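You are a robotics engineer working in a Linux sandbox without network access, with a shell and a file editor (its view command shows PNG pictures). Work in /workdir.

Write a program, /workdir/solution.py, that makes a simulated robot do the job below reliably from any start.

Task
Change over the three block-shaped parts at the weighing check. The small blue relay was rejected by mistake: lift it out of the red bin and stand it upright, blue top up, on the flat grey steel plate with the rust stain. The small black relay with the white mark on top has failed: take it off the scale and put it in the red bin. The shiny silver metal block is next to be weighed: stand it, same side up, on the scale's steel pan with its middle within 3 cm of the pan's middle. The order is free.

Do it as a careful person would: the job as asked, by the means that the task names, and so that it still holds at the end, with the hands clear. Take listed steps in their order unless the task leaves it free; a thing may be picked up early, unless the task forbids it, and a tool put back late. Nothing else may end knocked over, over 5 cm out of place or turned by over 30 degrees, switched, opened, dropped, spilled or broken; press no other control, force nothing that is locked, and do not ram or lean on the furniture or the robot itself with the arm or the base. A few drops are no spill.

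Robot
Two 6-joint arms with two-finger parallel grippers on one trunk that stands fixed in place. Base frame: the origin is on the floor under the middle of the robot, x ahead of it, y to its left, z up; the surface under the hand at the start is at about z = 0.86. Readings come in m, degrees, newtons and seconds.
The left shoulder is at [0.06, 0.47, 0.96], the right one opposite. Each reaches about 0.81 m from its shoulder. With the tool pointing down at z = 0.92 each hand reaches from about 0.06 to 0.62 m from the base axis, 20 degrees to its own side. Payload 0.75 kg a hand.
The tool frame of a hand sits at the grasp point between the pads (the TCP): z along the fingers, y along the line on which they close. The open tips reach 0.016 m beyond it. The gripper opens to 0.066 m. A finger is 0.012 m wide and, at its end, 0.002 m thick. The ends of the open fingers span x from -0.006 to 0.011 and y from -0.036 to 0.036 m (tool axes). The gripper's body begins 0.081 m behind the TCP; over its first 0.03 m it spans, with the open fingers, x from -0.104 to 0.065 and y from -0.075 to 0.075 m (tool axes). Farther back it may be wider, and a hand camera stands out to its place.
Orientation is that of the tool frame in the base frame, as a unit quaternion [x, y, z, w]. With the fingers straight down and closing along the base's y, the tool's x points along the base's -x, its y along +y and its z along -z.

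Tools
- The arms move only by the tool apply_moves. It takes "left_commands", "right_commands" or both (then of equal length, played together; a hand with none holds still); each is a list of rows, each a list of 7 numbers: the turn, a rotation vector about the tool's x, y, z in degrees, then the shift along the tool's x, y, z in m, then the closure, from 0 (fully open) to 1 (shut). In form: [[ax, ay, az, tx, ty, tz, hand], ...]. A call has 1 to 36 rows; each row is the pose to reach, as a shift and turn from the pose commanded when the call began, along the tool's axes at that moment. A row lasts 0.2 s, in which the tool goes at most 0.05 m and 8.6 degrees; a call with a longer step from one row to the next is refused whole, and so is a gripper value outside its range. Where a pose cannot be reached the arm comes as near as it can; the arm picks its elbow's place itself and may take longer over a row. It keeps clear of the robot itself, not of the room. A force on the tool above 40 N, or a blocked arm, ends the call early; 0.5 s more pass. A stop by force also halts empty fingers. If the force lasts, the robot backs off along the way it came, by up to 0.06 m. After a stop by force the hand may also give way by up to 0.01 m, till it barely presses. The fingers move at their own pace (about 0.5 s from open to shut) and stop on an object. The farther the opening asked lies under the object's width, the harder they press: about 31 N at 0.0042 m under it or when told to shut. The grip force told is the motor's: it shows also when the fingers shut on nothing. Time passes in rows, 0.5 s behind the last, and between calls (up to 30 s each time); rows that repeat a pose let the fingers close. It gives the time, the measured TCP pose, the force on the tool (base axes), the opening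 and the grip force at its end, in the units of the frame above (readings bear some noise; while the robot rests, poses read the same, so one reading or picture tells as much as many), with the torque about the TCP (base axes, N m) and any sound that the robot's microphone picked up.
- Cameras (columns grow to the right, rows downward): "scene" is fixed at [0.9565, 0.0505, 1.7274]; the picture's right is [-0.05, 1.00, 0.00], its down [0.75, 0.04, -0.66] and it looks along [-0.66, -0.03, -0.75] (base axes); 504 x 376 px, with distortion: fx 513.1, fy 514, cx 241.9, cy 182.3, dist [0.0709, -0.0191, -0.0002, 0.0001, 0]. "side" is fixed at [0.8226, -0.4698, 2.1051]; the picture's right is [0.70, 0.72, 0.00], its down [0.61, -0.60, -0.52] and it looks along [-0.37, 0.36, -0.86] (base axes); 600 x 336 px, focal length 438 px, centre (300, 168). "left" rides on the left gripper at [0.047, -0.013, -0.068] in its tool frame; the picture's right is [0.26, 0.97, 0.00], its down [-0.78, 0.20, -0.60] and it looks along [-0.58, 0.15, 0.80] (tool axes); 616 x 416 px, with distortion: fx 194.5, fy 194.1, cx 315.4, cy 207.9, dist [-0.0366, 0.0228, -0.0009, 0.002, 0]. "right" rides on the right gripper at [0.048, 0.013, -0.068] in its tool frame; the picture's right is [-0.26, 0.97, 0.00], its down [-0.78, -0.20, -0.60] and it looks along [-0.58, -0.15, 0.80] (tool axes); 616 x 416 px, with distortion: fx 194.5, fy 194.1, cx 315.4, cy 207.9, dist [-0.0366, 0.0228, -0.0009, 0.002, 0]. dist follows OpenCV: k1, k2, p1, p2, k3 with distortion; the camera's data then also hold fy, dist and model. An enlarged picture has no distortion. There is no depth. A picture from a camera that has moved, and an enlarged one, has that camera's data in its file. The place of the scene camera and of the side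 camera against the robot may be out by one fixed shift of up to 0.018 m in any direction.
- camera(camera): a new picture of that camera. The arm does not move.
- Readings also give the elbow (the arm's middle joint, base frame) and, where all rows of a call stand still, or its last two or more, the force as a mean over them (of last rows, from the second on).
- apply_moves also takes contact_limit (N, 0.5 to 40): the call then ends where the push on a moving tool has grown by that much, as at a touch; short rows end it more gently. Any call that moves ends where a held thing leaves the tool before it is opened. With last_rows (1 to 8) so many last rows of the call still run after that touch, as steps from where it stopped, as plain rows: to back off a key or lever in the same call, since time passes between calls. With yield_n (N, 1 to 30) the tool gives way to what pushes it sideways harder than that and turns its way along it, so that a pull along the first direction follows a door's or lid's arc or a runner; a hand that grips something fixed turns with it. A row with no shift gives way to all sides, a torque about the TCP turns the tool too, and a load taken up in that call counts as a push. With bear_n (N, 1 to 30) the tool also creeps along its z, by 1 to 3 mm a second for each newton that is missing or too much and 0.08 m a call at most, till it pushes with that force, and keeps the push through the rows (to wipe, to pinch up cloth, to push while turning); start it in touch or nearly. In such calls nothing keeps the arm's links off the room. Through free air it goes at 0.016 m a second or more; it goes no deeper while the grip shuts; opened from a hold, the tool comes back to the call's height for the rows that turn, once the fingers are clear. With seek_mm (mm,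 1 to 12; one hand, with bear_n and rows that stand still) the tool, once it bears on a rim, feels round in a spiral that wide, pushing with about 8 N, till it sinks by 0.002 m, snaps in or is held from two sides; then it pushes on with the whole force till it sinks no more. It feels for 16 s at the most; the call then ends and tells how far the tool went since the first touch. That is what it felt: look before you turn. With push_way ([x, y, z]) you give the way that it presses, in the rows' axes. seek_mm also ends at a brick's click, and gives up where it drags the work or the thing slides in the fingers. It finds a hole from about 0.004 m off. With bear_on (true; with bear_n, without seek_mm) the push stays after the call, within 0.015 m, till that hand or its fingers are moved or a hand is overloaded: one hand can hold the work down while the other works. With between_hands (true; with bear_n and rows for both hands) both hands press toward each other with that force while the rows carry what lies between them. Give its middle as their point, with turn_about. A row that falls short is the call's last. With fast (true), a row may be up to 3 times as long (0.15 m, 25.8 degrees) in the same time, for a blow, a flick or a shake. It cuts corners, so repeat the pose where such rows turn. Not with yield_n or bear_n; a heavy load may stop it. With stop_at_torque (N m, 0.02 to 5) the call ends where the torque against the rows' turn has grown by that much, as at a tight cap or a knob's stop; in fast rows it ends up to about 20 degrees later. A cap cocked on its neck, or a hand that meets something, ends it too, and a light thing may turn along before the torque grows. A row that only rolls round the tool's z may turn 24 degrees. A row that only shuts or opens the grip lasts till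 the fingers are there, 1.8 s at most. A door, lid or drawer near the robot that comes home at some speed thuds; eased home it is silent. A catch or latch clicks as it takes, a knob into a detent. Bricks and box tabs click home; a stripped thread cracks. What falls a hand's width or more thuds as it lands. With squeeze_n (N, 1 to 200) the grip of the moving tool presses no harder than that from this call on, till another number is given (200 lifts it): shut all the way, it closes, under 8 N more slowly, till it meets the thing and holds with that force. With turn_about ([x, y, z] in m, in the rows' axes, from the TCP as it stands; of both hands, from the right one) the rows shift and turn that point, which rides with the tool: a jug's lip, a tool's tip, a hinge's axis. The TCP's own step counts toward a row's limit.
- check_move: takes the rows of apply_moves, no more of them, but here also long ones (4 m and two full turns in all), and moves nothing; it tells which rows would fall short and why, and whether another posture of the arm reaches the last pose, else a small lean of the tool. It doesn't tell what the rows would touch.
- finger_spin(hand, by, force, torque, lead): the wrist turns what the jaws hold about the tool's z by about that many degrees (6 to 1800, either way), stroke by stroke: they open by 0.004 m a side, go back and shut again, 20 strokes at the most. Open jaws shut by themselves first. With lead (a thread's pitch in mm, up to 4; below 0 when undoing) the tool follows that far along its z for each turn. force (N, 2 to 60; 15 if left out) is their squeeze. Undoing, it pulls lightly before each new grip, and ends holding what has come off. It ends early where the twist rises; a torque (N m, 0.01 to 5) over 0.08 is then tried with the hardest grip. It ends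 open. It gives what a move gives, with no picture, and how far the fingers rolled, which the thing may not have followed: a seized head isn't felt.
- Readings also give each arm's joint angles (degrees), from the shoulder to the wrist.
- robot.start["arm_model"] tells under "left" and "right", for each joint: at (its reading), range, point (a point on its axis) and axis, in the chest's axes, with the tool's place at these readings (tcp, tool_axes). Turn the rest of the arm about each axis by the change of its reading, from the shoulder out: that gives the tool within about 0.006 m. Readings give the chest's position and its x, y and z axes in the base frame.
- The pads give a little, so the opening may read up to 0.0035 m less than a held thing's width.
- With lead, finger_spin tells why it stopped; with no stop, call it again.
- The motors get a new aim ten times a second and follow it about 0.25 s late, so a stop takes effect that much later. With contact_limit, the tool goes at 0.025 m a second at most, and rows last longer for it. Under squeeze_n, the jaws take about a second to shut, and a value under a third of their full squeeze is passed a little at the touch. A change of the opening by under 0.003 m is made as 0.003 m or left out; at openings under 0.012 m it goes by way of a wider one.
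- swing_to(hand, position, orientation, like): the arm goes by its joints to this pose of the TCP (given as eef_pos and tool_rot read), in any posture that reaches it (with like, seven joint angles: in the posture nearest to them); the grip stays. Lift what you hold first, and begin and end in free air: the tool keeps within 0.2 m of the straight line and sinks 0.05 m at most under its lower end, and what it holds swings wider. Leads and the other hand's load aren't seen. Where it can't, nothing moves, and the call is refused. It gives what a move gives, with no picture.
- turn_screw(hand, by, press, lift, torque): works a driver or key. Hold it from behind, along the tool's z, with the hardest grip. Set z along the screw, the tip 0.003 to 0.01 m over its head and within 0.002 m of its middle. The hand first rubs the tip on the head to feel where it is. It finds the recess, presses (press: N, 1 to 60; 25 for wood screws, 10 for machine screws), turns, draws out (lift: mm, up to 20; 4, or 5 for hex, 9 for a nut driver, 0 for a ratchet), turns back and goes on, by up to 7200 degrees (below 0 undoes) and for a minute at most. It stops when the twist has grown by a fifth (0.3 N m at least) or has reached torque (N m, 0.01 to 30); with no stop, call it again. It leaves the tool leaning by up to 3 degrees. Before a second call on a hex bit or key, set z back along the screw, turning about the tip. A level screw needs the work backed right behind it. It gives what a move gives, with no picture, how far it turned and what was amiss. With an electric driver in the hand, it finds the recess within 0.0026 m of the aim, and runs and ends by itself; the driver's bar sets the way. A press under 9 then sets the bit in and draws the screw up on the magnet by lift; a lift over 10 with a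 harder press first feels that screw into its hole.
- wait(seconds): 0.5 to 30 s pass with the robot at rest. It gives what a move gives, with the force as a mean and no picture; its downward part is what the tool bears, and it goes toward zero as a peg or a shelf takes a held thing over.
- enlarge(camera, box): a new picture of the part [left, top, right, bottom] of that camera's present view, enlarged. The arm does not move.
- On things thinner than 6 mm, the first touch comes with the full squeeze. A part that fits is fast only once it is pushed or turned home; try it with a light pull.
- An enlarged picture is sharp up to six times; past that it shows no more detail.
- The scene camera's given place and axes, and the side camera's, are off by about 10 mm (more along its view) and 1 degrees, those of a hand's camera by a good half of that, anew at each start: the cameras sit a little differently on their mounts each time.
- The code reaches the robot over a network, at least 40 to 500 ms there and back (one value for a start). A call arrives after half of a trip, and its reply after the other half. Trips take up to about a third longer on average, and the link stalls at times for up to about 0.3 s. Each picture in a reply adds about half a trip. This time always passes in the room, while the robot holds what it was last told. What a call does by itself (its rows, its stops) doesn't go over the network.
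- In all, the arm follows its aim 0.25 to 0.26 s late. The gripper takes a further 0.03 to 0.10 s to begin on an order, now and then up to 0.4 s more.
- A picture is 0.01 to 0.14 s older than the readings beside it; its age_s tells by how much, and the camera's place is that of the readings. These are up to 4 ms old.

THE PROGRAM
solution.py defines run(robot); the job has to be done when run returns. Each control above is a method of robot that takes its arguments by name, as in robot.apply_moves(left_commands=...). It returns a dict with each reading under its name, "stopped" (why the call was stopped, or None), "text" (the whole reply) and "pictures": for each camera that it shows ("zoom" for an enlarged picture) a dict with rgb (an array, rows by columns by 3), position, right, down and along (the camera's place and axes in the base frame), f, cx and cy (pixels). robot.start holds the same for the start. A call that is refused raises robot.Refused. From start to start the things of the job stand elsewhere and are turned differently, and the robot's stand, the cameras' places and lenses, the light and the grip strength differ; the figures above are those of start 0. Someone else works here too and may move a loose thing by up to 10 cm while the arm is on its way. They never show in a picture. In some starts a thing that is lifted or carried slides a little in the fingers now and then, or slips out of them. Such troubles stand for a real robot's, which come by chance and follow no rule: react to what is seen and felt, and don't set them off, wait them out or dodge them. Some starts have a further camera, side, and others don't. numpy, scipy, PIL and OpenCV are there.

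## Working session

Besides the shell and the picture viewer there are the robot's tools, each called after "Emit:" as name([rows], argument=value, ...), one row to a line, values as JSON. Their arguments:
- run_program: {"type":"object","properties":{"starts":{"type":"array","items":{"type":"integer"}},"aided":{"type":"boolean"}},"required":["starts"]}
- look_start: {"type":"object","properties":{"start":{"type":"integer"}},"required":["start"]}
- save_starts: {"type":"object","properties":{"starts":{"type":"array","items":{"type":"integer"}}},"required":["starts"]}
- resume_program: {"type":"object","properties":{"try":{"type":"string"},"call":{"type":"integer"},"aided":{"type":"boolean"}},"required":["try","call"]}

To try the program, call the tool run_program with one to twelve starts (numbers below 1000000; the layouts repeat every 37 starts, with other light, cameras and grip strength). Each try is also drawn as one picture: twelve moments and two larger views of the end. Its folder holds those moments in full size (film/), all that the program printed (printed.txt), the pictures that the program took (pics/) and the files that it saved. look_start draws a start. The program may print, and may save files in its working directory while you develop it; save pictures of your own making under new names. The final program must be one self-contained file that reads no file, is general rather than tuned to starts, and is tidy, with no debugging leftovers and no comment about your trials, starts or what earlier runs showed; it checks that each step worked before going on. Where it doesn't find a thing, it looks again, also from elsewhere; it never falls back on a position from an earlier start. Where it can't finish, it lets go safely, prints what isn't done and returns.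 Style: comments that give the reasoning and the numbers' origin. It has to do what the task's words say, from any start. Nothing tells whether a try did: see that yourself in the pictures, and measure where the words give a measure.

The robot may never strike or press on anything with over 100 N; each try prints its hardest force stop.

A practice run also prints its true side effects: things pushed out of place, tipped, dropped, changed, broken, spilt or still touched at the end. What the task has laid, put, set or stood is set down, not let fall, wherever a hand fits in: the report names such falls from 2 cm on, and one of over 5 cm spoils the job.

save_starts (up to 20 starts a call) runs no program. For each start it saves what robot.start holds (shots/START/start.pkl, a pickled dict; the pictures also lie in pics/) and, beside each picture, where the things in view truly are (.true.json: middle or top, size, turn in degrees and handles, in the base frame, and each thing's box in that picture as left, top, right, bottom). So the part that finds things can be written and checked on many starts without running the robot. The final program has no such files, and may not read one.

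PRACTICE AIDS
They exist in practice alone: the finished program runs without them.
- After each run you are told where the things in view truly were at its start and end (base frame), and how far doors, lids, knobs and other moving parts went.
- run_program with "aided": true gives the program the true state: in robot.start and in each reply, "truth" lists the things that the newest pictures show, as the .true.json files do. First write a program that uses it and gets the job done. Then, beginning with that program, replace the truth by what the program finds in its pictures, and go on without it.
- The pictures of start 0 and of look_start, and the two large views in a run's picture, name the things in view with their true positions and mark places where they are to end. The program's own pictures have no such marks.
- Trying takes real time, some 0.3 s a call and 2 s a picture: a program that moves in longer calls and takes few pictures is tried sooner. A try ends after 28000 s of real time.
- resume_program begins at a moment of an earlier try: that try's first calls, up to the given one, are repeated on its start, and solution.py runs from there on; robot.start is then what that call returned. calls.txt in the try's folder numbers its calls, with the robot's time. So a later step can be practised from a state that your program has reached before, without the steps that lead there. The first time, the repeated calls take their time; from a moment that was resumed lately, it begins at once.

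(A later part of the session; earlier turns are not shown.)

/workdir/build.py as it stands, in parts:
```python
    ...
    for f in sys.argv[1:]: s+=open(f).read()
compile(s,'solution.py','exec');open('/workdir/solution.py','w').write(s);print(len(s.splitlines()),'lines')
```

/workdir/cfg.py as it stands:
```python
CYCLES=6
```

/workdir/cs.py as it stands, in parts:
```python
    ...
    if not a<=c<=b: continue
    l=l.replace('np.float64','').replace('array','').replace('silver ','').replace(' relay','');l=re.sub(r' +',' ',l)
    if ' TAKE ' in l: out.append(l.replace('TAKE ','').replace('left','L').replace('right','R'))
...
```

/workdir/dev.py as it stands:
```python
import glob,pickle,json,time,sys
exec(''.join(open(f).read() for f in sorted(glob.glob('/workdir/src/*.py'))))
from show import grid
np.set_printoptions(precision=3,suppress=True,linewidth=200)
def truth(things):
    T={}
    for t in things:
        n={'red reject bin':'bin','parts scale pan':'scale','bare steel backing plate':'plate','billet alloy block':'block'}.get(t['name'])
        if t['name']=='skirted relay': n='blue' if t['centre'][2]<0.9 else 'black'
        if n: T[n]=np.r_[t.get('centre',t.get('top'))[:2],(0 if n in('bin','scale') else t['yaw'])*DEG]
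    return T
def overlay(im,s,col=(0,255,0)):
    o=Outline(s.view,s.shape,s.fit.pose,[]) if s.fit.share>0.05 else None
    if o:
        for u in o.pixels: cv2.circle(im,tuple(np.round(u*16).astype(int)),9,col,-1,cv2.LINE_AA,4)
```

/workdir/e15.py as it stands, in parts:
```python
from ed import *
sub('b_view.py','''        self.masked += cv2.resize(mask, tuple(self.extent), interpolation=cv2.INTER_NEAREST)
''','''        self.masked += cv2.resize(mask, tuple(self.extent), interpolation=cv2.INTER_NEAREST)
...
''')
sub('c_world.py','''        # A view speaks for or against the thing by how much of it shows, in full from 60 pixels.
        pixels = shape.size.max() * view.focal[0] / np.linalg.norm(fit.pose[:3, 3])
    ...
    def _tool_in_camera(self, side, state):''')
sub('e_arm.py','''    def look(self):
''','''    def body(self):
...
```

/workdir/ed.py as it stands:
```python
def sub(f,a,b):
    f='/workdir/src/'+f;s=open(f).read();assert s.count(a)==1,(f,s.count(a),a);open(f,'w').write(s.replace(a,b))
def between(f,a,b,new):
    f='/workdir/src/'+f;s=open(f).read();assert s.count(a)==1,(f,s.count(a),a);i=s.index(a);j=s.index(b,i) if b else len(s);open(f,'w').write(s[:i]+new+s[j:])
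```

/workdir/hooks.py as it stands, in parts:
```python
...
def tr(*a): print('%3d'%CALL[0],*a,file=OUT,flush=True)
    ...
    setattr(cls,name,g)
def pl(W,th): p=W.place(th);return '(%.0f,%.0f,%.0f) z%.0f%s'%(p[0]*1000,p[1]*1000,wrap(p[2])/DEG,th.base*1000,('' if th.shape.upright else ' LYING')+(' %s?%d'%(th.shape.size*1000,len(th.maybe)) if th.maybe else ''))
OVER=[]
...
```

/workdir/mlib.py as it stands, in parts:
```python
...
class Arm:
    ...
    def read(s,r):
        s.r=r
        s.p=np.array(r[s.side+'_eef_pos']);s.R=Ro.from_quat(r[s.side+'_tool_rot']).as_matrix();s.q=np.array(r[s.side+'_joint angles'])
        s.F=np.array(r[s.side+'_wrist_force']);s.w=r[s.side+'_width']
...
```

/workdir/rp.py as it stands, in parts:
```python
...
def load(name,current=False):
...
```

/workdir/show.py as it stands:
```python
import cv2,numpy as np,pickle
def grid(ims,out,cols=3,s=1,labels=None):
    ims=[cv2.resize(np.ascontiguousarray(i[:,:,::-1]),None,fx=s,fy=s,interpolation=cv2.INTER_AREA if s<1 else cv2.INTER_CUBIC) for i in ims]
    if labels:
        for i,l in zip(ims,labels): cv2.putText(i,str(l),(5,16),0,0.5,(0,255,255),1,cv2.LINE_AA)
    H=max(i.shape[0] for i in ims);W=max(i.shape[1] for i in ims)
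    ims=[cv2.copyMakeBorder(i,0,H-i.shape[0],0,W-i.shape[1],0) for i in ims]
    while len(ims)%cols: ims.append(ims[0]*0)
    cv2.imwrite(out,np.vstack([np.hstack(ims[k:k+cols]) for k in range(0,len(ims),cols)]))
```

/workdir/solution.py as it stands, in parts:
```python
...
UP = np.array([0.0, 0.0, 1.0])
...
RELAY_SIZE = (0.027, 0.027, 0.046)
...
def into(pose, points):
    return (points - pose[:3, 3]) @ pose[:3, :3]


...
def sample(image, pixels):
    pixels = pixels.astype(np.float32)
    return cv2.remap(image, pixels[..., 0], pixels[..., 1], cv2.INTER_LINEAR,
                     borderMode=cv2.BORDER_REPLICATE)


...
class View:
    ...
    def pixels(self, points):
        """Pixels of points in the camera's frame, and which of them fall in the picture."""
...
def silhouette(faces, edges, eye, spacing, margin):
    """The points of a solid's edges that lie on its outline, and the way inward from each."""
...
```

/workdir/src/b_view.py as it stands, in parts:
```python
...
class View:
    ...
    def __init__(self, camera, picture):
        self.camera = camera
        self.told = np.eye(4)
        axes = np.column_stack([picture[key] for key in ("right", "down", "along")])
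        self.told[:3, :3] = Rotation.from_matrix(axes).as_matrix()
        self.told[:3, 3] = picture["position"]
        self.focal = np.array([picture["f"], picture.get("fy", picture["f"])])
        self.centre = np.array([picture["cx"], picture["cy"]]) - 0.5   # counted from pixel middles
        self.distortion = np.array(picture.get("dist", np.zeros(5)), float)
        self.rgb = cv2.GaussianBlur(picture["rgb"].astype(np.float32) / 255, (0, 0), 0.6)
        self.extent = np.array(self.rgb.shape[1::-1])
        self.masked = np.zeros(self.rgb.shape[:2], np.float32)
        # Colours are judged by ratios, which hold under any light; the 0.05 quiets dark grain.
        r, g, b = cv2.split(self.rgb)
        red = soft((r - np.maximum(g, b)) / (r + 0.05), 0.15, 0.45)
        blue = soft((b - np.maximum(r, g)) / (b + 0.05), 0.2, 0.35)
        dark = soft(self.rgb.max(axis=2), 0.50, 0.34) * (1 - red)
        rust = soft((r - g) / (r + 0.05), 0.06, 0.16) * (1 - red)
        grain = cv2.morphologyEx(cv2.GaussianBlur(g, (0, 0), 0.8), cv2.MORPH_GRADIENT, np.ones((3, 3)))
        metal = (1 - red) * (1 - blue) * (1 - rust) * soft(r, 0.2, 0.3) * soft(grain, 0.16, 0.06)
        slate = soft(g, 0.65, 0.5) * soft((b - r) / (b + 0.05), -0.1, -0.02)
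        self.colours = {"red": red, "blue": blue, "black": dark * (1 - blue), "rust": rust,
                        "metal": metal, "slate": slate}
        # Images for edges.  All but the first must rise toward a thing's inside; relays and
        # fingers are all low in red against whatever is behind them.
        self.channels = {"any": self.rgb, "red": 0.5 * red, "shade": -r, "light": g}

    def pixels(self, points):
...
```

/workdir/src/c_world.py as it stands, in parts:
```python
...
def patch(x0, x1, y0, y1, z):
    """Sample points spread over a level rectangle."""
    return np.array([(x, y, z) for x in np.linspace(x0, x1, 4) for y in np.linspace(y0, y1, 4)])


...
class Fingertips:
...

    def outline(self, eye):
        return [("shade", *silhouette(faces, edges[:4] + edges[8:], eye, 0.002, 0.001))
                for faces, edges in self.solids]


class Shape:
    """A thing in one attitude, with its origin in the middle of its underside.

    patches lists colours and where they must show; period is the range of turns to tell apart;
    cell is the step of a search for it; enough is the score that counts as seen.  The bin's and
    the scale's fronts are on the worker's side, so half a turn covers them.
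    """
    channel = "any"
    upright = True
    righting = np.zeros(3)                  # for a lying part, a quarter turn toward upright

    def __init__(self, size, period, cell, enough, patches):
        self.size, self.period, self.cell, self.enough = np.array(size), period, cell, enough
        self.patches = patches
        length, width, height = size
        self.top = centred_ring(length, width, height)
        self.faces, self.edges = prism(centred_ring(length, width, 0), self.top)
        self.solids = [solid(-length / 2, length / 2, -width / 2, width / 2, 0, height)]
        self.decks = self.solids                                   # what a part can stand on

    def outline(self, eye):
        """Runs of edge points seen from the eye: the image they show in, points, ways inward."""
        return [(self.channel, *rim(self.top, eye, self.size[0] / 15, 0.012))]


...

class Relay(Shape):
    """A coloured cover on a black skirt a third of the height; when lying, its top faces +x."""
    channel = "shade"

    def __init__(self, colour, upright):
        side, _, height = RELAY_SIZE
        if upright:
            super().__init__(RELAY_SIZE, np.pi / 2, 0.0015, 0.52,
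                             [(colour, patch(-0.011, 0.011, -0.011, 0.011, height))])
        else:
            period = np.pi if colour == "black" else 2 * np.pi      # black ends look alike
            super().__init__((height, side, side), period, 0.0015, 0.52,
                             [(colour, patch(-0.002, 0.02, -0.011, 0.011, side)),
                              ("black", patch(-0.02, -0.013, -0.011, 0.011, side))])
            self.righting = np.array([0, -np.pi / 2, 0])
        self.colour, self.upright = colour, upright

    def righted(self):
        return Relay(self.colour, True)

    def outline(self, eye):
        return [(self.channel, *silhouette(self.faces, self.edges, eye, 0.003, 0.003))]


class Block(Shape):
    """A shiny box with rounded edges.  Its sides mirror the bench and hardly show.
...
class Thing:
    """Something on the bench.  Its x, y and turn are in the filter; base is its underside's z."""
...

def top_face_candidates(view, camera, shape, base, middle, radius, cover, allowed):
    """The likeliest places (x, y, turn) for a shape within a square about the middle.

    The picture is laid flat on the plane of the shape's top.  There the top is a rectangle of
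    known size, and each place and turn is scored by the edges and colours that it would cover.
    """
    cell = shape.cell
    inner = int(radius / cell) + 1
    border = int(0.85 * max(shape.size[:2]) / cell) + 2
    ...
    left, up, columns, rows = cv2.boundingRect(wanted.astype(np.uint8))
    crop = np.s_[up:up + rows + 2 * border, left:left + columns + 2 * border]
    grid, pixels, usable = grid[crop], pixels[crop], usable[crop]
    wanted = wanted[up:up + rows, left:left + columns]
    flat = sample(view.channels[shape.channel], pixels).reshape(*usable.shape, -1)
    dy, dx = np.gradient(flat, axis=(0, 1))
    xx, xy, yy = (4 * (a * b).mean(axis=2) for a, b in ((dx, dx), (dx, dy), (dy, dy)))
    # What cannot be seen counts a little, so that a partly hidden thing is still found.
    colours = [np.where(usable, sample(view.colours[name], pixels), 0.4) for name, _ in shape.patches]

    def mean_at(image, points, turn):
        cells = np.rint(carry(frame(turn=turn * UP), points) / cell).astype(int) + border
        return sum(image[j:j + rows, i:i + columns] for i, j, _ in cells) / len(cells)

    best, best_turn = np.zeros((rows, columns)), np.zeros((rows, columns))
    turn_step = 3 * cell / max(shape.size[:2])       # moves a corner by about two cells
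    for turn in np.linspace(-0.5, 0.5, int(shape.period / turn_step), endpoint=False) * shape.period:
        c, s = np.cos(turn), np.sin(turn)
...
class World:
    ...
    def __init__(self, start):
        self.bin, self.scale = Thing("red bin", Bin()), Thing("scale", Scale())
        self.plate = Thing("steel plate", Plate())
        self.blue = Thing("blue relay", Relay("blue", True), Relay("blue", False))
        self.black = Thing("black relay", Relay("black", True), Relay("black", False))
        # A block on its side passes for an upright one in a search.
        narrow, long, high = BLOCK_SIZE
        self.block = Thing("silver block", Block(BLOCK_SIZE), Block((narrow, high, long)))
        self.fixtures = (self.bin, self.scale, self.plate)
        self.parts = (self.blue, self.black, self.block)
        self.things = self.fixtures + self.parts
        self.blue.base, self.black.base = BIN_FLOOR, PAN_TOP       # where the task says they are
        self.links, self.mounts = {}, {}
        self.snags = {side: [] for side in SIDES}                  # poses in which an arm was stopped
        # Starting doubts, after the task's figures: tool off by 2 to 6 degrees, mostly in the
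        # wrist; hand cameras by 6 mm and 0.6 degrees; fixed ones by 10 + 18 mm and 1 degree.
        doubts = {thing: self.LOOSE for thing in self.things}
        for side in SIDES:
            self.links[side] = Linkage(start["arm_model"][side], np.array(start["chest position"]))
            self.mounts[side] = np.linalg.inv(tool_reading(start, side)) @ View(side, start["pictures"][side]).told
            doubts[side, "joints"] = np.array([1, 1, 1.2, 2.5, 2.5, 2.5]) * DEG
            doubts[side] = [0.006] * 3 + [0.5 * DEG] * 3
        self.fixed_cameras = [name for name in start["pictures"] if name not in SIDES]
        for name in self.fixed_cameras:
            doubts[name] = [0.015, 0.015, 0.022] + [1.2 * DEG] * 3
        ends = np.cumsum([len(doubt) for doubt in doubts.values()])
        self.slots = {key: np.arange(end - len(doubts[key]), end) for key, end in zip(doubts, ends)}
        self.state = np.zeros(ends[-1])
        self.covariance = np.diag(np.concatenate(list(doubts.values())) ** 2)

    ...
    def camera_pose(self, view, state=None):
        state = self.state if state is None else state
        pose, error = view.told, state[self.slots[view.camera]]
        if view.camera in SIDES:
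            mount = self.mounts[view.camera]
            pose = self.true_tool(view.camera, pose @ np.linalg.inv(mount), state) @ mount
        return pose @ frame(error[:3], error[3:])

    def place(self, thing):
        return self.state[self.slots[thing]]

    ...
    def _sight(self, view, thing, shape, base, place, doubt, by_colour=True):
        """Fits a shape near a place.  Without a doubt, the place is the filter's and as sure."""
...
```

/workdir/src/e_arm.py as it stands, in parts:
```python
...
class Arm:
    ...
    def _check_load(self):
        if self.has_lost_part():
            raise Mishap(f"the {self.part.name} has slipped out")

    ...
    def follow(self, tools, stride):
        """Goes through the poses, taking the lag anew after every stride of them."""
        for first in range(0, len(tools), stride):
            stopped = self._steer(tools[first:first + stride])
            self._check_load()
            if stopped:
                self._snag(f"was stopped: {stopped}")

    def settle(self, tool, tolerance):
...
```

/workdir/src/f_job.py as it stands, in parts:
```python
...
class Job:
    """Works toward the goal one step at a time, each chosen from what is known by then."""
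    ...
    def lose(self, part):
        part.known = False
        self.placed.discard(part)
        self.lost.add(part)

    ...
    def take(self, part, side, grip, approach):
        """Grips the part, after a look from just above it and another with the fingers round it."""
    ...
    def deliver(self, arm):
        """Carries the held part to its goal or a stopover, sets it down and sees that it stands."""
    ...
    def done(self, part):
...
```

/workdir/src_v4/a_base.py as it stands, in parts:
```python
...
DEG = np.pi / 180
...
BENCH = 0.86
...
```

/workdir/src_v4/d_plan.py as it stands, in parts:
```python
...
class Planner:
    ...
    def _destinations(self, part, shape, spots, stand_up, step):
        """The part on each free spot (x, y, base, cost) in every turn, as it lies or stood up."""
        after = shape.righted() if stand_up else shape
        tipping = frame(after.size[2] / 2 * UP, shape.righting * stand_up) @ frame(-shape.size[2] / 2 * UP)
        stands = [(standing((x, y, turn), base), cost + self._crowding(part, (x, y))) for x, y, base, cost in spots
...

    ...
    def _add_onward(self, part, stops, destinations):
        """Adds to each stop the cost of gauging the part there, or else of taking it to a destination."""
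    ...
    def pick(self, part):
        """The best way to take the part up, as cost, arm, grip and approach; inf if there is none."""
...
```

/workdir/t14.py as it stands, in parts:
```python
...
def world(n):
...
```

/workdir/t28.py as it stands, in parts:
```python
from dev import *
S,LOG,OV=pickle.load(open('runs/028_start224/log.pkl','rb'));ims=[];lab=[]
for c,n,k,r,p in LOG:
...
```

View /workdir/v/a.png

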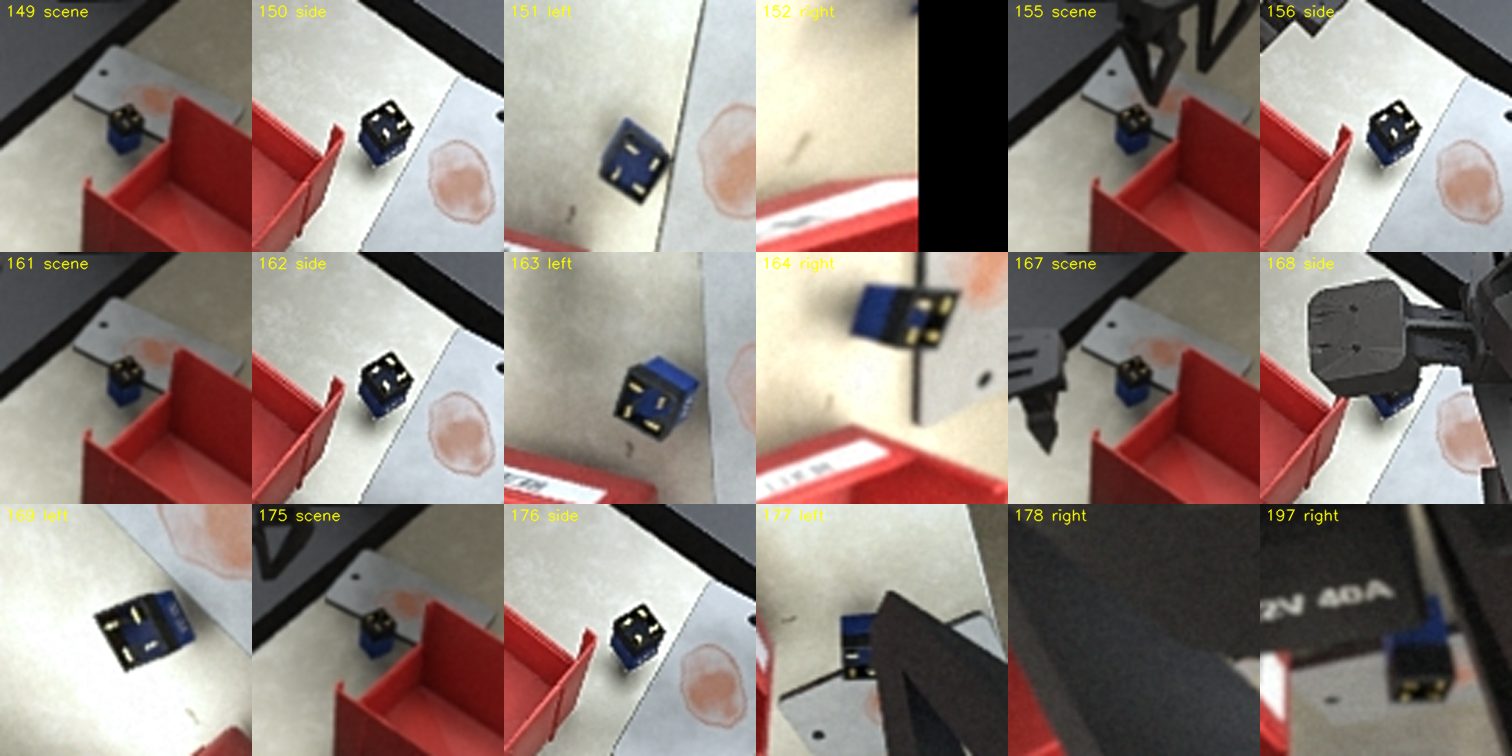

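```bash
cd /workdir; cat > e16.py <<'EOF'
from ed import *
between('c_world.py','''class Relay(Shape):''','''    def outline(self, eye):
        return [(self.channel, *silhouette(self.faces, self.edges, eye, 0.003, 0.003))]''','''class Relay(Shape):
    """A coloured cover on a black skirt a third of the height.

    tips counts the quarter turns from upright: at 1 its top faces +x, at 2 it stands on its head.
    """
    channel = "shade"

    def __init__(self, colour, tips):
        side, _, height = RELAY_SIZE
        if tips == 1:
            period = np.pi if colour == "black" else 2 * np.pi      # black ends look alike
            super().__init__((height, side, side), period, 0.0015, 0.52,
                             [(colour, patch(-0.002, 0.02, -0.011, 0.011, side)),
                              ("black", patch(-0.02, -0.013, -0.011, 0.011, side))])
        else:
            ends = [(colour, height)] if tips == 0 else [("black", height), (colour, 0.003)]
            super().__init__(RELAY_SIZE, np.pi / 2, 0.0015, 0.52,
                             [(name, patch(-0.011, 0.011, -0.011, 0.011, z)) for name, z in ends])
        self.colour, self.tips, self.upright = colour, tips, tips == 0
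        self.righting = np.array([0, -np.pi / 2, 0])

    def righted(self):
        return Relay(self.colour, self.tips - 1)

''')
sub('c_world.py','''Thing("blue relay", Relay("blue", True), Relay("blue", False))''','''Thing("blue relay", *(Relay("blue", tips) for tips in range(3)))''')
sub('c_world.py','''Thing("black relay", Relay("black", True), Relay("black", False))''','''Thing("black relay", *(Relay("black", tips) for tips in range(2)))''')
sub('c_world.py','''    colours = [np.where(usable, sample(view.colours[name], pixels), 0.4) for name, _ in shape.patches]
''','''    colours = []
    for name, points in shape.patches:
        sunk = shape.size[2] - points[0, 2]
        spots = view.pixels(into(camera, grid - sunk * UP))[0] if sunk else pixels
        colours.append(np.where(usable, sample(view.colours[name], spots), 0.4))
''')
sub('c_world.py','''    righting = np.zeros(3)                  # for a lying part, a quarter turn toward upright
''','')
sub('e_arm.py','''            self._check_load()
            if stopped:
''','''            self._check_load()
            # A part that is slipping out may stop one more call as it leaves the fingertips.
            if stopped and (self.part or "left the tool" not in stopped):
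''')
EOF
python3 e16.py; python3 build.py; cat > t29.py <<'EOF'
import sys;from rp import *
G,F,End,LOG=load('028_start224');N={};exec(open('/workdir/solution.py').read(),N)
def after(W,r,th,views,*a,**k):
    if th is W.blue and G['CALL'][0]>145:
        for v in views:
            out=[]
            for tips in(0,2):
                s=W._sight(v,th,N['Relay']('blue',tips),0.86,np.array([0.314,0.225,73*G['DEG']]),W.LOOSE)
                out.append('m%.2f c%.2f w%.2f e%.2f'%(s.fit.match,s.colour,s.weight,s.evidence))
            c=N['top_face_candidates'](v,W.camera_pose(v),N['Relay']('blue',2),0.86,(0.3,0.2),0.2,[],lambda p:p[...,0]>0)
            print(G['CALL'][0],v.camera,*out,[(p*[1000,1000,57]).round().tolist() for p in c],sep=' | ')
G['hook'](G['World'],'locate',after);F.stop=180
try: G['run'](F)
except (End,AssertionError) as e: print(repr(e))
EOF
python3 t29.py
```

```text
1847 lines
the blue relay has slipped out; trying again
the left arm was stopped: stopped in row 1 (left hand): the held thing left the tool; the commanded pose is now the measured one; trying again
the silver block is not as planned for; trying again
the silver block is not as planned for; trying again
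the blue relay has slipped out; trying again
152 | left | m0.92 c0.26 w0.42 e-0.12 | m0.92 c0.27 w0.42 e-0.11 | [[312.0, 224.0, -15.0]]
152 | right | m0.00 c1.00 w0.00 e-0.00 | m0.00 c1.00 w0.00 e-0.00 | []
152 | scene | m0.85 c0.00 w0.25 e-0.13 | m0.85 c0.59 w0.25 e0.08 | [[310.0, 222.0, -15.0], [321.0, 221.0, 15.0]]
152 | side | m0.89 c0.00 w0.34 e-0.18 | m0.89 c0.23 w0.34 e-0.13 | [[312.0, 224.0, -15.0], [322.0, 226.0, -45.0]]
158 | left | m0.87 c0.28 w0.30 e-0.08 | m0.87 c0.42 w0.30 e-0.00 | [[321.0, 222.0, 25.0]]
158 | right | m0.00 c1.00 w0.00 e-0.00 | m0.00 c1.00 w0.00 e-0.00 | []
158 | scene | m0.85 c0.00 w0.25 e-0.13 | m0.85 c0.64 w0.25 e0.08 | [[306.0, 215.0, -35.0], [316.0, 217.0, -45.0]]
158 | side | m0.88 c0.00 w0.34 e-0.18 | m0.88 c0.22 w0.34 e-0.13 | [[312.0, 224.0, -15.0], [322.0, 226.0, -45.0], [318.0, 215.0, -45.0]]
164 | left | m0.81 c0.25 w0.39 e-0.13 | m0.81 c0.48 w0.39 e0.03 | [[314.0, 222.0, -15.0]]
164 | right | m0.87 c0.02 w0.35 e-0.18 | m0.87 c0.63 w0.35 e0.12 | [[315.0, 226.0, -15.0], [312.0, 215.0, 35.0]]
164 | scene | m0.84 c0.00 w0.25 e-0.13 | m0.84 c0.59 w0.25 e0.08 | [[314.0, 226.0, -15.0], [310.0, 215.0, -45.0]]
164 | side | m0.89 c0.00 w0.34 e-0.18 | m0.89 c0.23 w0.34 e-0.12 | [[312.0, 224.0, -15.0], [322.0, 227.0, 35.0]]
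170 | left | m0.94 c0.09 w0.40 e-0.21 | m0.94 c0.36 w0.40 e-0.04 | [[315.0, 224.0, -15.0], [320.0, 238.0, -15.0]]
170 | right | m0.00 c1.00 w0.00 e-0.00 | m0.00 c1.00 w0.00 e-0.00 | []
170 | scene | m0.85 c0.00 w0.25 e-0.13 | m0.85 c0.59 w0.25 e0.08 | [[310.0, 222.0, -15.0], [321.0, 224.0, -45.0]]
170 | side | m0.00 c1.00 w0.00 e-0.00 | m0.00 c1.00 w0.00 e-0.00 | []
178 | left | m0.93 c0.01 w0.36 e-0.19 | m0.93 c0.48 w0.36 e0.06 | [[315.0, 224.0, -35.0], [310.0, 211.0, -5.0]]
178 | right | m0.00 c1.00 w0.00 e-0.00 | m0.00 c1.00 w0.00 e-0.00 | []
178 | scene | m0.82 c0.00 w0.25 e-0.13 | m0.82 c0.58 w0.25 e0.07 | [[310.0, 224.0, -15.0]]
178 | side | m0.88 c0.00 w0.34 e-0.18 | m0.88 c0.25 w0.34 e-0.11 | [[312.0, 224.0, -15.0], [322.0, 222.0, 15.0]]
Not done: the blue relay is not in its place.
Not done: the black relay is not in its place.
End()
```

```bash
cd /workdir; cat > e17.py <<'EOF'
from ed import *
sub('b_view.py','''                        "metal": metal, "slate": slate}
''','''                        "metal": metal, "slate": slate}
        # For a relay's underside, whose bright pins outshine a pixel or two beside them.
        for name in ("black", "blue"):
            self.colours["some " + name] = cv2.dilate(self.colours[name], np.ones((3, 3)))
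''')
sub('c_world.py','''[("black", height), (colour, 0.003)]''','''[("some black", height), ("some " + colour, 0.003)]''')
EOF
python3 e17.py; python3 build.py; python3 t29.py | grep '|' | grep -v w0.00 | cut -d'|' -f1-4
cat > inj7.py <<'EOF'

# ---- dev: stand the blue relay on its head, then let the job right it
def _truth(J):
    for l in LOG[::-1]:
        t=l[3].get('truth') or [];t=t['things'] if isinstance(t,dict) else t
        for x in t:
            if 'relay' in x['name'] and abs(x['centre'][1]-J.world.place(J.world.blue)[1])<0.03 and abs(x['centre'][0]-J.world.place(J.world.blue)[0])<0.03: return (np.array(x['centre'])*1000).round().astype(int).tolist(),x['yaw'],x['tilt']
RNG=np.random.default_rng(int(time.time()))
_work=Job.work
def _w(J):
    _work(J);W=J.world;P=J.planner;B=W.blue
    for n in range(CYCLES):
        if not J.done(B): break
        x0=W.place(W.scale)[0]-0.22;_r=Relay.righted;Relay.righted=lambda s:Relay('blue',s.tips+1)
        def goals(p,s):
            s.righting=np.array([0,np.pi/2,0])
            d=P._destinations(p,s,[(x0+dx,W.place(W.scale)[1]+dy,BENCH,RNG.random()) for dx in(0.04,0.07,0.1) for dy in(0.21,0.24,0.27,0.3)],True,30*DEG)
            if s.tips==0: d+=[]
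            s.righting=-s.righting;return d
        def stops(p,s):
            d=P._destinations(p,s,[(x0+dx,W.place(W.scale)[1]+dy,BENCH,3) for dx in(0.04,0.07,0.1) for dy in(0.21,0.24,0.27,0.3)],False,30*DEG);P._add_onward(p,d,goals(p,s));return d
        P.goals=goals;P.stopovers=stops
        try:
            for k in range(5):
                if B.shape.tips==2: break
                c,side,g,ap=P.pick(B);J.dbg=c
                if side is None: break
                J.take(B,side,g,ap);J.deliver(J.arms[side])
        except Mishap as m: print(m)
        del P.goals,P.stopovers;Relay.righted=_r;tr('CYCLE before',_truth(J))
        J.lose(B);J.fallen.add(B);J.dead_ends=0;J.redone.clear();_work(J);tr('CYCLE end',_truth(J),J.done(B))
Job.work=_w
EOF
echo "CYCLES=2" > cfg.py; sed -i "s/('' if th.shape.upright else ' LYING')/('' if th.shape.upright else ' LYING%s'%getattr(th.shape,'tips',''))/" hooks.py; python3 build.py cfg.py inj7.py
```

```text
1850 lines
1883 linesTraceback (most recent call last):
  File "/workdir/t29.py", line 13, in <module>
    try: G['run'](F)
         ~~~~~~~~^^^
  File "<string>", line 1834, in run
  File "<string>", line 1767, in work
  File "<string>", line 1734, in step
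  File "<string>", line 1799, in g
  File "<string>", line 1799, in g
  File "<string>", line 1536, in find
  File "<string>", line 1544, in seek
  File "<string>", line 1800, in g
  File "/workdir/t29.py", line 8, in after
    s=W._sight(v,th,N['Relay']('blue',tips),0.86,np.array([0.314,0.225,73*G['DEG']]),W.LOOSE)
  File "<string>", line 842, in _sight
  File "<string>", line 647, in __init__
KeyError: 'some black'
```

Emit:
run_program(starts=[224,234,235], aided=true)

```text
start 224: the program ran to its end; ended at 580 s after 409 calls; force stops 0; side effects: none; picture: runs/029_start224/film.png
truly, at the start (base frame, m): skirted relay middle [0.45, 0.15, 0.887], turned -90.0 degrees; bare steel backing plate middle [0.305, 0.296, 0.865], turned -172.0 degrees; skirted relay middle [0.37, -0.115, 0.933], turned -20.0 degrees; red reject bin middle [0.49, 0.15, 0.922], turned -90.0 degrees; billet alloy block middle [0.291, 0.073, 0.883], turned -92.0 degrees; parts scale pan top [0.445, -0.16, 0.91], turned -180.0 degrees; scale tare key middle [0.265, -0.27, 0.894], slid to -0.0 (shut 0.0, open 0.002); scale power key middle [0.265, -0.22, 0.894], slid to -0.0 (shut 0.0, open 0.002); parts scale middle [0.41, -0.16, 0.885], turned -180.0 degrees
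truly, at the end (base frame, m): skirted relay middle [0.306, 0.3, 0.893], turned -164.0 degrees; bare steel backing plate middle [0.305, 0.296, 0.865], turned -172.0 degrees; skirted relay middle [0.463, 0.151, 0.887], turned 90.0 degrees; red reject bin middle [0.49, 0.15, 0.922], turned -90.0 degrees; billet alloy block middle [0.447, -0.158, 0.933], turned -119.0 degrees; parts scale pan top [0.445, -0.16, 0.91], turned 180.0 degrees; scale power key middle [0.265, -0.22, 0.894], slid to -0.0 (shut 0.0, open 0.002); parts scale middle [0.41, -0.16, 0.885], turned 180.0 degrees; scale tare key middle [0.265, -0.27, 0.894], slid to -0.0 (shut 0.0, open 0.002); intake tube middle [0.716, -0.281, 0.911], turned -90.0 degrees
truly, parts that move: scale tare key slides from 0 (shut) to 2 (open) mm: -0 at the start, -0 to -0 on the way, -0 at the end; scale power key slides from 0 (shut) to 2 (open) mm: -0 at the start, -0 to -0 on the way, -0 at the end; degreaser spray bottle trigger turns from 0 (shut) to 20 (open) degrees: -0 at the start, -0 to -0 on the way, -0 at the end
the blue relay is not standing where it was set down
the blue relay is not standing where it was set down

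start 234: the program ran to its end; ended at 695 s after 495 calls; force stops 0; side effects: none; picture: runs/029_start234/film.png
truly, at the start (base frame, m): skirted relay middle [0.5, 0.2, 0.887], turned -90.0 degrees; bare steel backing plate middle [0.343, 0.414, 0.865], turned -24.0 degrees; skirted relay middle [0.368, -0.035, 0.933], turned -81.0 degrees; red reject bin middle [0.54, 0.2, 0.922], turned -90.0 degrees; billet alloy block middle [0.377, 0.274, 0.883], turned 164.0 degrees; parts scale pan top [0.495, -0.11, 0.91], turned -180.0 degrees; scale tare key middle [0.315, -0.22, 0.894], slid to -0.0 (shut 0.0, open 0.002); scale power key middle [0.315, -0.17, 0.894], slid to -0.0 (shut 0.0, open 0.002)
truly, at the end (base frame, m): skirted relay middle [0.345, 0.414, 0.893], turned -150.0 degrees; bare steel backing plate middle [0.345, 0.414, 0.865], turned -24.0 degrees; skirted relay middle [0.513, 0.209, 0.887], turned -1.0 degrees; red reject bin middle [0.54, 0.2, 0.922], turned -90.0 degrees; billet alloy block middle [0.498, -0.111, 0.933], turned 136.0 degrees; parts scale pan top [0.495, -0.11, 0.91], turned -180.0 degrees; scale power key middle [0.315, -0.17, 0.894], slid to -0.0 (shut 0.0, open 0.002); scale tare key middle [0.315, -0.22, 0.894], slid to -0.0 (shut 0.0, open 0.002); parts scale middle [0.46, -0.11, 0.885], turned -180.0 degrees
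truly, parts that move: scale tare key slides from 0 (shut) to 2 (open) mm: -0 at the start, -0 to -0 on the way, -0 at the end; scale power key slides from 0 (shut) to 2 (open) mm: -0 at the start, -0 to -0 on the way, -0 at the end

start 235: the program ran to its end; ended at 634 s after 366 calls; force stops 0; side effects: relay tipped; picture: runs/029_start235/film.png
truly, at the start (base frame, m): skirted relay middle [0.45, 0.15, 0.887], turned -90.0 degrees; bare steel backing plate middle [0.276, 0.285, 0.865], turned 75.0 degrees; skirted relay middle [0.412, -0.117, 0.933], turned 110.0 degrees; red reject bin middle [0.49, 0.15, 0.922], turned -90.0 degrees; billet alloy block middle [0.275, 0.07, 0.883], turned -41.0 degrees; parts scale pan top [0.445, -0.16, 0.91], turned -180.0 degrees; scale tare key middle [0.265, -0.27, 0.894], slid to -0.0 (shut 0.0, open 0.002); scale power key middle [0.265, -0.22, 0.894], slid to -0.0 (shut 0.0, open 0.002); parts scale middle [0.41, -0.16, 0.885], turned -180.0 degrees
truly, at the end (base frame, m): skirted relay middle [0.271, 0.115, 0.883], turned 121.0 degrees; bare steel backing plate middle [0.276, 0.285, 0.865], turned 75.0 degrees; skirted relay middle [0.462, 0.138, 0.887], turned -180.0 degrees; red reject bin middle [0.49, 0.15, 0.922], turned -90.0 degrees; billet alloy block middle [0.445, -0.16, 0.933], turned -73.0 degrees; parts scale pan top [0.445, -0.16, 0.91], turned -180.0 degrees; scale power key middle [0.265, -0.22, 0.894], slid to -0.0 (shut 0.0, open 0.002); scale tare key middle [0.265, -0.27, 0.894], slid to -0.0 (shut 0.0, open 0.002); parts scale middle [0.41, -0.16, 0.885], turned -180.0 degrees
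truly, parts that move: scale tare key slides from 0 (shut) to 2 (open) mm: -0 at the start, -0 to -0 on the way, -0 at the end; scale power key slides from 0 (shut) to 2 (open) mm: -0 at the start, -0 to -0 on the way, -0 at the end; degreaser spray bottle trigger turns from 0 (shut) to 20 (open) degrees: -0 at the start, -0 to -0 on the way, -0 at the end
the blue relay is not standing where it was set down
the blue relay is not where it was; trying again
the blue relay is not where it was; trying again
the blue relay is not where it was; trying again
the blue relay is not where it was; trying again
Not done: the blue relay is not in its place.
```

```bash
cd /workdir; for s in 224 234 235; do echo == $s; awk '/CONFIRM/{f=1} f' runs/029_start$s/trace.txt | grep -v "fingers\|touch\|afresh\|offsets\|END" | cut -c1-130 | sed 's/blue relay//; s/np.float64//g'; done
```

```text
== 224
140 CONFIRM True [(0.01), (-0.01), (0.06), (0.08)]
140 TAKE  left (305,291,-0) z870 w27 tilt40 h25 yaw-180 cost5.241299998635902
150   refresh  left True m0.89 c1.00 s1.00 (304,292,-0) z870
154   refresh  left True m0.90 c1.00 s1.00 (304,292,-0) z870
155 DELIVER  left (array([297.,  79., 860.]), 0, (1.1))
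169   refresh  left True m0.60 c0.00 s1.00 (328,76,177) z860 LYING1
169 MISHAP the  is not standing where it was set down
169 CYCLE before ([325, 77, 874], 88.0, 91)
169 FIND ['']
178  locate  True (326,76,178) z860 LYING1 [(0.47, (33, 8)), (0.47, (33, 8)), (0.47, (33, 8)), (0.46, (33, 7)), (0.46, (
178 TAKE  left (326,76,178) z860 LYING1 w27 tilt-50 h23 yaw-2 cost[3.6]
186  locate  True (328,76,178) z860 LYING1 [(0.25, (33, 8))]
186   refresh  left True m0.77 c1.00 s0.88 (328,76,178) z860 LYING1
190   refresh  left True m0.78 c1.00 s1.00 (329,77,178) z860 LYING1
191 DELIVER  left (array([306., 294., 870.]), 105, (0.3))
205   refresh  left True m0.88 c1.00 s1.00 (307,297,-74) z870
214 CONFIRM True [(0.05), (-0.0), (0.06), (0.08)]
214 CYCLE end ([305, 299, 893], -164.0, 0) True
214 TAKE  left (307,297,-74) z870 w27 tilt40 h25 yaw106 cost4.963508509902834
222   refresh  left True m0.87 c1.00 s1.00 (306,297,-74) z870
226   refresh  left True m0.84 c1.00 s1.00 (306,297,-74) z870
227 DELIVER  left (array([267.,  79., 860.]), 0, (0.5))
240   refresh  left True m0.81 c0.97 s0.94 (269,78,179) z860 LYING1
240 TAKE  left (269,78,179) z860 LYING1 w27 tilt-10 h24 yaw-1 cost6.869857491628656
250   refresh  left True m0.87 c1.00 s1.00 (270,79,179) z860 LYING1
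254   refresh  left True m0.87 c0.96 s1.00 (270,79,179) z860 LYING1
255 DELIVER  left (array([267., 139., 860.]), -90, (7.5))
267   refresh  left True m0.89 c1.00 s1.00 (268,138,90) z860 LYING1
267 TAKE  right (268,138,90) z860 LYING1 w27 tilt-50 h23 yaw90 cost3.985109386344435
280   refresh  right True m0.88 c1.00 s0.77 (269,140,90) z860 LYING1
285   refresh  right True m0.81 c1.00 s0.93 (269,140,90) z860 LYING1
288 DELIVER  right (array([327., 109., 860.]), 210, (0.3))
301   refresh  right False m0.88 c0.25 s1.00 (328,111,-150) z860 LYING2
301 MISHAP the  is not standing where it was set down
301 CYCLE before ([327, 115, 883], 120.0, 180)
301 FIND ['']
313  locate  True (328,113,-149) z860 LYING2 [(0.23, (33, 12)), (0.23, (33, 12)), (0.23, (33, 12)), (0.23, (33, 11)), (0
313 TAKE  left (328,113,-149) z860 LYING2 w27 tilt40 h25 yaw-149 cost[5.1]
323  locate  True (328,112,-149) z860 LYING2 [(0.29, (33, 11)), (0.02, (33, 11))]
323   refresh  left True m0.89 c0.66 s1.00 (328,112,-149) z860 LYING2
327   refresh  left True m0.85 c0.64 s1.00 (329,113,-149) z860 LYING2
328 DELIVER  left (array([306., 294., 870.]), -90, (0.4))
342   refresh  left True m0.80 c1.00 s0.90 (309,295,-89) z870 LYING1
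342 TAKE  left (309,295,-89) z870 LYING1 w27 tilt0 h23 yaw91 cost[7.1]
353   refresh  left True m0.83 c1.00 s1.00 (308,296,-89) z870 LYING1
357   refresh  left True m0.77 c1.00 s1.00 (308,296,-89) z870 LYING1
358 DELIVER  left (array([317., 150., 860.]), 0, (7.1))
371   refresh  left True m0.82 c1.00 s1.00 (317,149,-180) z860 LYING1
371 TAKE  left (317,149,-180) z860 LYING1 w27 tilt-50 h23 yaw0 cost[3.7]
381   refresh  left True m0.59 c0.95 s0.80 (318,150,180) z860 LYING1
385   refresh  left True m0.70 c1.00 s0.98 (318,150,-180) z860 LYING1
386 DELIVER  left (array([307., 294., 870.]), 105, (0.3))
400   refresh  left True m0.88 c1.00 s1.00 (308,298,-74) z870
409 CONFIRM True [(0.05), (-0.02), (0.05), (0.07)]
409 CYCLE end ([306, 300, 893], -164.0, 0) True
== 234
162 CONFIRM True [(-0.0), (0.02), (0.01), (0.04)]
162 TAKE  left (344,413,15) z870 w27 tilt40 h25 yaw-165 cost5.304129573364848
171   refresh  left True m0.87 c1.00 s1.00 (344,413,14) z870
175   refresh  left True m0.84 c1.00 s0.90 (344,413,14) z870
176 DELIVER  left (array([346., 128., 860.]), 0, (1.2))
190   refresh  left True m0.76 c1.00 s0.68 (348,131,-179) z860 LYING1
190 TAKE  left (348,131,-179) z860 LYING1 w27 tilt5 h23 yaw-179 cost7.282405728743456
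203   refresh  left True m0.90 c1.00 s1.00 (347,131,-179) z860 LYING1
207   refresh  left True m0.87 c1.00 s1.00 (347,131,-179) z860 LYING1
208 DELIVER  left (array([316., 187., 860.]), -90, (7.3))
220   refresh  left True m0.88 c1.00 s1.00 (318,187,-90) z860 LYING1
220 TAKE  left (318,187,-90) z860 LYING1 w27 tilt40 h21 yaw90 cost3.7239127756303985
233   refresh  left True m0.86 c1.00 s1.00 (317,187,-90) z860 LYING1
237   refresh  left True m0.79 c1.00 s1.00 (317,187,-90) z860 LYING1
238 DELIVER  left (array([316., 127., 860.]), 0, (0.5))
252   refresh  left True m0.89 c1.00 s0.82 (315,120,179) z860 LYING2
252 CYCLE before ([312, 120, 883], 90.0, 178)
252 FIND ['']
261  locate  True (314,117,179) z860 LYING2 [(0.27, (31, 12)), (0.27, (31, 12)), (0.26, (31, 12))]
261 TAKE  left (314,117,179) z860 LYING2 w27 tilt40 h25 yaw-181 cost[5.1]
271  locate  True (312,119,-179) z860 LYING2 [(0.26, (31, 12))]
271   refresh  left True m0.82 c0.71 s1.00 (312,119,-179) z860 LYING2
275   refresh  left True m0.66 c0.70 s0.94 (312,119,-179) z860 LYING2
276 DELIVER  left (array([344., 413., 870.]), -60, (0.3))
289   refresh  left True m0.75 c1.00 s0.70 (346,414,-61) z870 LYING1
289 TAKE  left (346,414,-61) z870 LYING1 w27 tilt-40 h24 yaw119 cost[5.6]
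300   refresh  left True m0.82 c1.00 s0.95 (345,415,-60) z870 LYING1
305   refresh  left True m0.67 c1.00 s0.95 (345,415,-60) z870 LYING1
306 DELIVER  left (array([345., 413., 870.]), 120, (0.6))
319   refresh  left True m0.86 c1.00 s1.00 (346,412,-60) z870
329 CONFIRM True [(-0.0), (0.03), (0.0), (0.04)]
329 CYCLE end ([346, 413, 893], -150.0, 0) True
329 TAKE  left (347,412,-60) z870 w27 tilt40 h25 yaw120 cost5.329166700998228
338   refresh  left True m0.85 c1.00 s1.00 (346,412,-60) z870
342   refresh  left True m0.81 c1.00 s0.93 (346,412,-60) z870
343 DELIVER  left (array([347., 128., 860.]), 0, (0.4))
356   refresh  left True m0.84 c0.99 s0.71 (349,129,179) z860 LYING1
356 TAKE  left (349,129,179) z860 LYING1 w27 tilt5 h23 yaw-181 cost7.177318433715585
369   refresh  left True m0.92 c1.00 s1.00 (348,129,179) z860 LYING1
373   refresh  left True m0.87 c1.00 s1.00 (348,129,179) z860 LYING1
374 DELIVER  left (array([317., 187., 860.]), -90, (7.2))
387   refresh  left True m0.87 c1.00 s1.00 (316,188,-89) z860 LYING1
387 TAKE  left (316,188,-89) z860 LYING1 w27 tilt40 h21 yaw91 cost3.9620763200041647
400   refresh  left True m0.85 c1.00 s1.00 (316,188,-89) z860 LYING1
404   refresh  left True m0.80 c1.00 s1.00 (316,188,-89) z860 LYING1
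405 DELIVER  left (array([317., 158., 860.]), 0, (0.4))
420   refresh  left True m0.83 c1.00 s0.79 (317,164,180) z860 LYING2
420 CYCLE before ([314, 165, 883], 91.0, 179)
420 FIND ['']
428  locate  True (315,163,179) z860 LYING2 [(0.28, (32, 16)), (0.28, (31, 16)), (0.15, (32, 16)), (-0.06, (25, 2))]
428 TAKE  left (315,163,179) z860 LYING2 w27 tilt40 h25 yaw-181 cost[5.1]
438  locate  True (315,164,-179) z860 LYING2 [(0.29, (31, 16)), (0.05, (31, 16))]
438   refresh  left True m0.87 c0.61 s1.00 (315,164,-179) z860 LYING2
442   refresh  left True m0.81 c0.59 s0.88 (315,164,-179) z860 LYING2
443 DELIVER  left (array([345., 413., 870.]), -60, (0.4))
456   refresh  left True m0.75 c1.00 s0.68 (345,415,-60) z870 LYING1
456 TAKE  left (345,415,-60) z870 LYING1 w27 tilt-40 h24 yaw120 cost[5.6]
467   refresh  left True m0.84 c1.00 s0.85 (345,416,-60) z870 LYING1
471   refresh  left True m0.71 c1.00 s0.95 (345,416,-60) z870 LYING1
472 DELIVER  left (array([345., 413., 870.]), 120, (0.6))
485   refresh  left True m0.86 c1.00 s1.00 (346,414,-60) z870
495 CONFIRM True [(-0.0), (0.04), (0.0), (0.04)]
495 CYCLE end ([345, 414, 893], -150.0, 0) True
== 235
136 CONFIRM True [(0.01), (0.07), (0.01), (0.05)]
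136 TAKE  left (282,284,-30) z870 w27 tilt0 h27 yaw-120 cost7.8871122478232385
145   refresh  left True m0.88 c0.98 s1.00 (282,284,-30) z870
149   refresh  left True m0.80 c0.94 s0.92 (282,284,-30) z870
150 DELIVER  left (array([271., 109., 860.]), -120, (8.1))
162   refresh  left True m0.91 c0.97 s1.00 (271,108,-29) z860
162 TAKE  left (271,108,-29) z860 w27 tilt40 h25 yaw-209 cost5.095935105737792
173   refresh  left True m0.85 c1.00 s1.00 (273,108,-30) z860
177   refresh  left True m0.78 c0.99 s0.93 (273,108,-30) z860
178 DELIVER  left (array([331., 140., 860.]), 30, (1.2))
198   refresh  left True m0.65 c0.97 s0.84 (331,137,-151) z860 LYING1
198 TAKE  left (331,137,-151) z860 LYING1 w27 tilt30 h22 yaw-151 cost8.608912516122492
211   refresh  left True m0.84 c1.00 s1.00 (328,136,-150) z860 LYING1
215   refresh  left True m0.65 c1.00 s1.00 (328,136,-150) z860 LYING1
216 DELIVER  left (array([271., 140., 860.]), 90, (8.0))
232   refresh  left True m0.84 c1.00 s1.00 (271,141,92) z860 LYING1
232 TAKE  right (271,141,92) z860 LYING1 w27 tilt-50 h23 yaw92 cost3.7119221996828125
245   refresh  right True m0.71 c0.99 s0.79 (272,141,91) z860 LYING1
251   refresh  right True m0.54 c1.00 s0.92 (271,141,91) z860 LYING1
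255 DELIVER  right (array([271., 109., 860.]), 210, (0.3))
268   refresh  right False m0.87 c0.42 s1.00 (269,112,-149) z860 LYING2
268 MISHAP the  is not standing where it was set down
268 CYCLE before ([271, 115, 883], 121.0, 180)
268 FIND ['']
280  locate  True (276,114,-146) z860 LYING2 [(0.2, (28, 12)), (0.2, (28, 12)), (0.2, (28, 11)), (0.2, (27, 11)), (0.2, 
280 TAKE  left (276,114,-146) z860 LYING2 w27 tilt40 h25 yaw-146 cost[5.1]
290  locate  False (276,115,-146) z860 LYING2 []
290   refresh  left False m0.87 c0.38 s1.00 (276,115,-146) z860 LYING2
290 MISHAP the  is not where it was
290 FIND ['']
300  locate  True (275,114,-144) z860 LYING2 [(0.18, (27, 11)), (0.18, (27, 11)), (0.18, (28, 11)), (0.18, (28, 12)), (-
300 TAKE  left (275,114,-144) z860 LYING2 w27 tilt40 h25 yaw-144 cost[5.1]
309  locate  False (275,114,-143) z860 LYING2 []
309   refresh  left False m0.87 c0.31 s1.00 (275,114,-143) z860 LYING2
309 MISHAP the  is not where it was
309 FIND ['']
320  locate  True (275,115,-148) z860 LYING2 [(0.43, (27, 12)), (0.43, (28, 11)), (0.43, (27, 11)), (0.43, (27, 11)), (0
320 TAKE  left (275,115,-148) z860 LYING2 w27 tilt40 h25 yaw-148 cost[5.1]
330  locate  False (275,115,-148) z860 LYING2 []
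330   refresh  left False m0.83 c0.33 s1.00 (275,115,-148) z860 LYING2
330 MISHAP the  is not where it was
330 FIND ['']
340  locate  True (274,115,-144) z860 LYING2 [(0.27, (27, 11)), (0.27, (27, 11)), (0.27, (27, 11)), (0.27, (27, 12)), (0
340 TAKE  left (274,115,-144) z860 LYING2 w27 tilt40 h25 yaw-144 cost[5.1]
349  locate  False (274,115,-144) z860 LYING2 []
349   refresh  left False m0.87 c0.31 s1.00 (274,115,-144) z860 LYING2
349 MISHAP the  is not where it was
349 FIND ['']
360  locate  True (655,162,-129) z860 [(0.02, (65, 16)), (-0.02, (27, 11)), (-0.02, (27, 11)), (-0.02, (27, 12)), (-0.33
366 CONFIRM True [(0.04), (0.07), (0.02), (0.05)]
366 CYCLE end None False
```

```bash
cd /workdir; cat > t28.py <<'EOF'
from dev import *
ims=[];lab=[]
for run,calls in(('224',(301,323,327,400)),('234',(252,271,275,319)),('235',(268,290,309,145))):
    S,LOG,OV=pickle.load(open(f'runs/029_start{run}/log.pkl','rb'))
    for c,n,k,r,p in LOG:
        if c in calls:
            im=cv2.imdecode(list(p.values())[0]['rgb'],1);ims.append(im[60:240,225:405]);lab.append('%s %d'%(run,c))
grid(ims,'v/a.png',4,2,lab)
EOF
python3 t28.py
```

```text
(no output)
```

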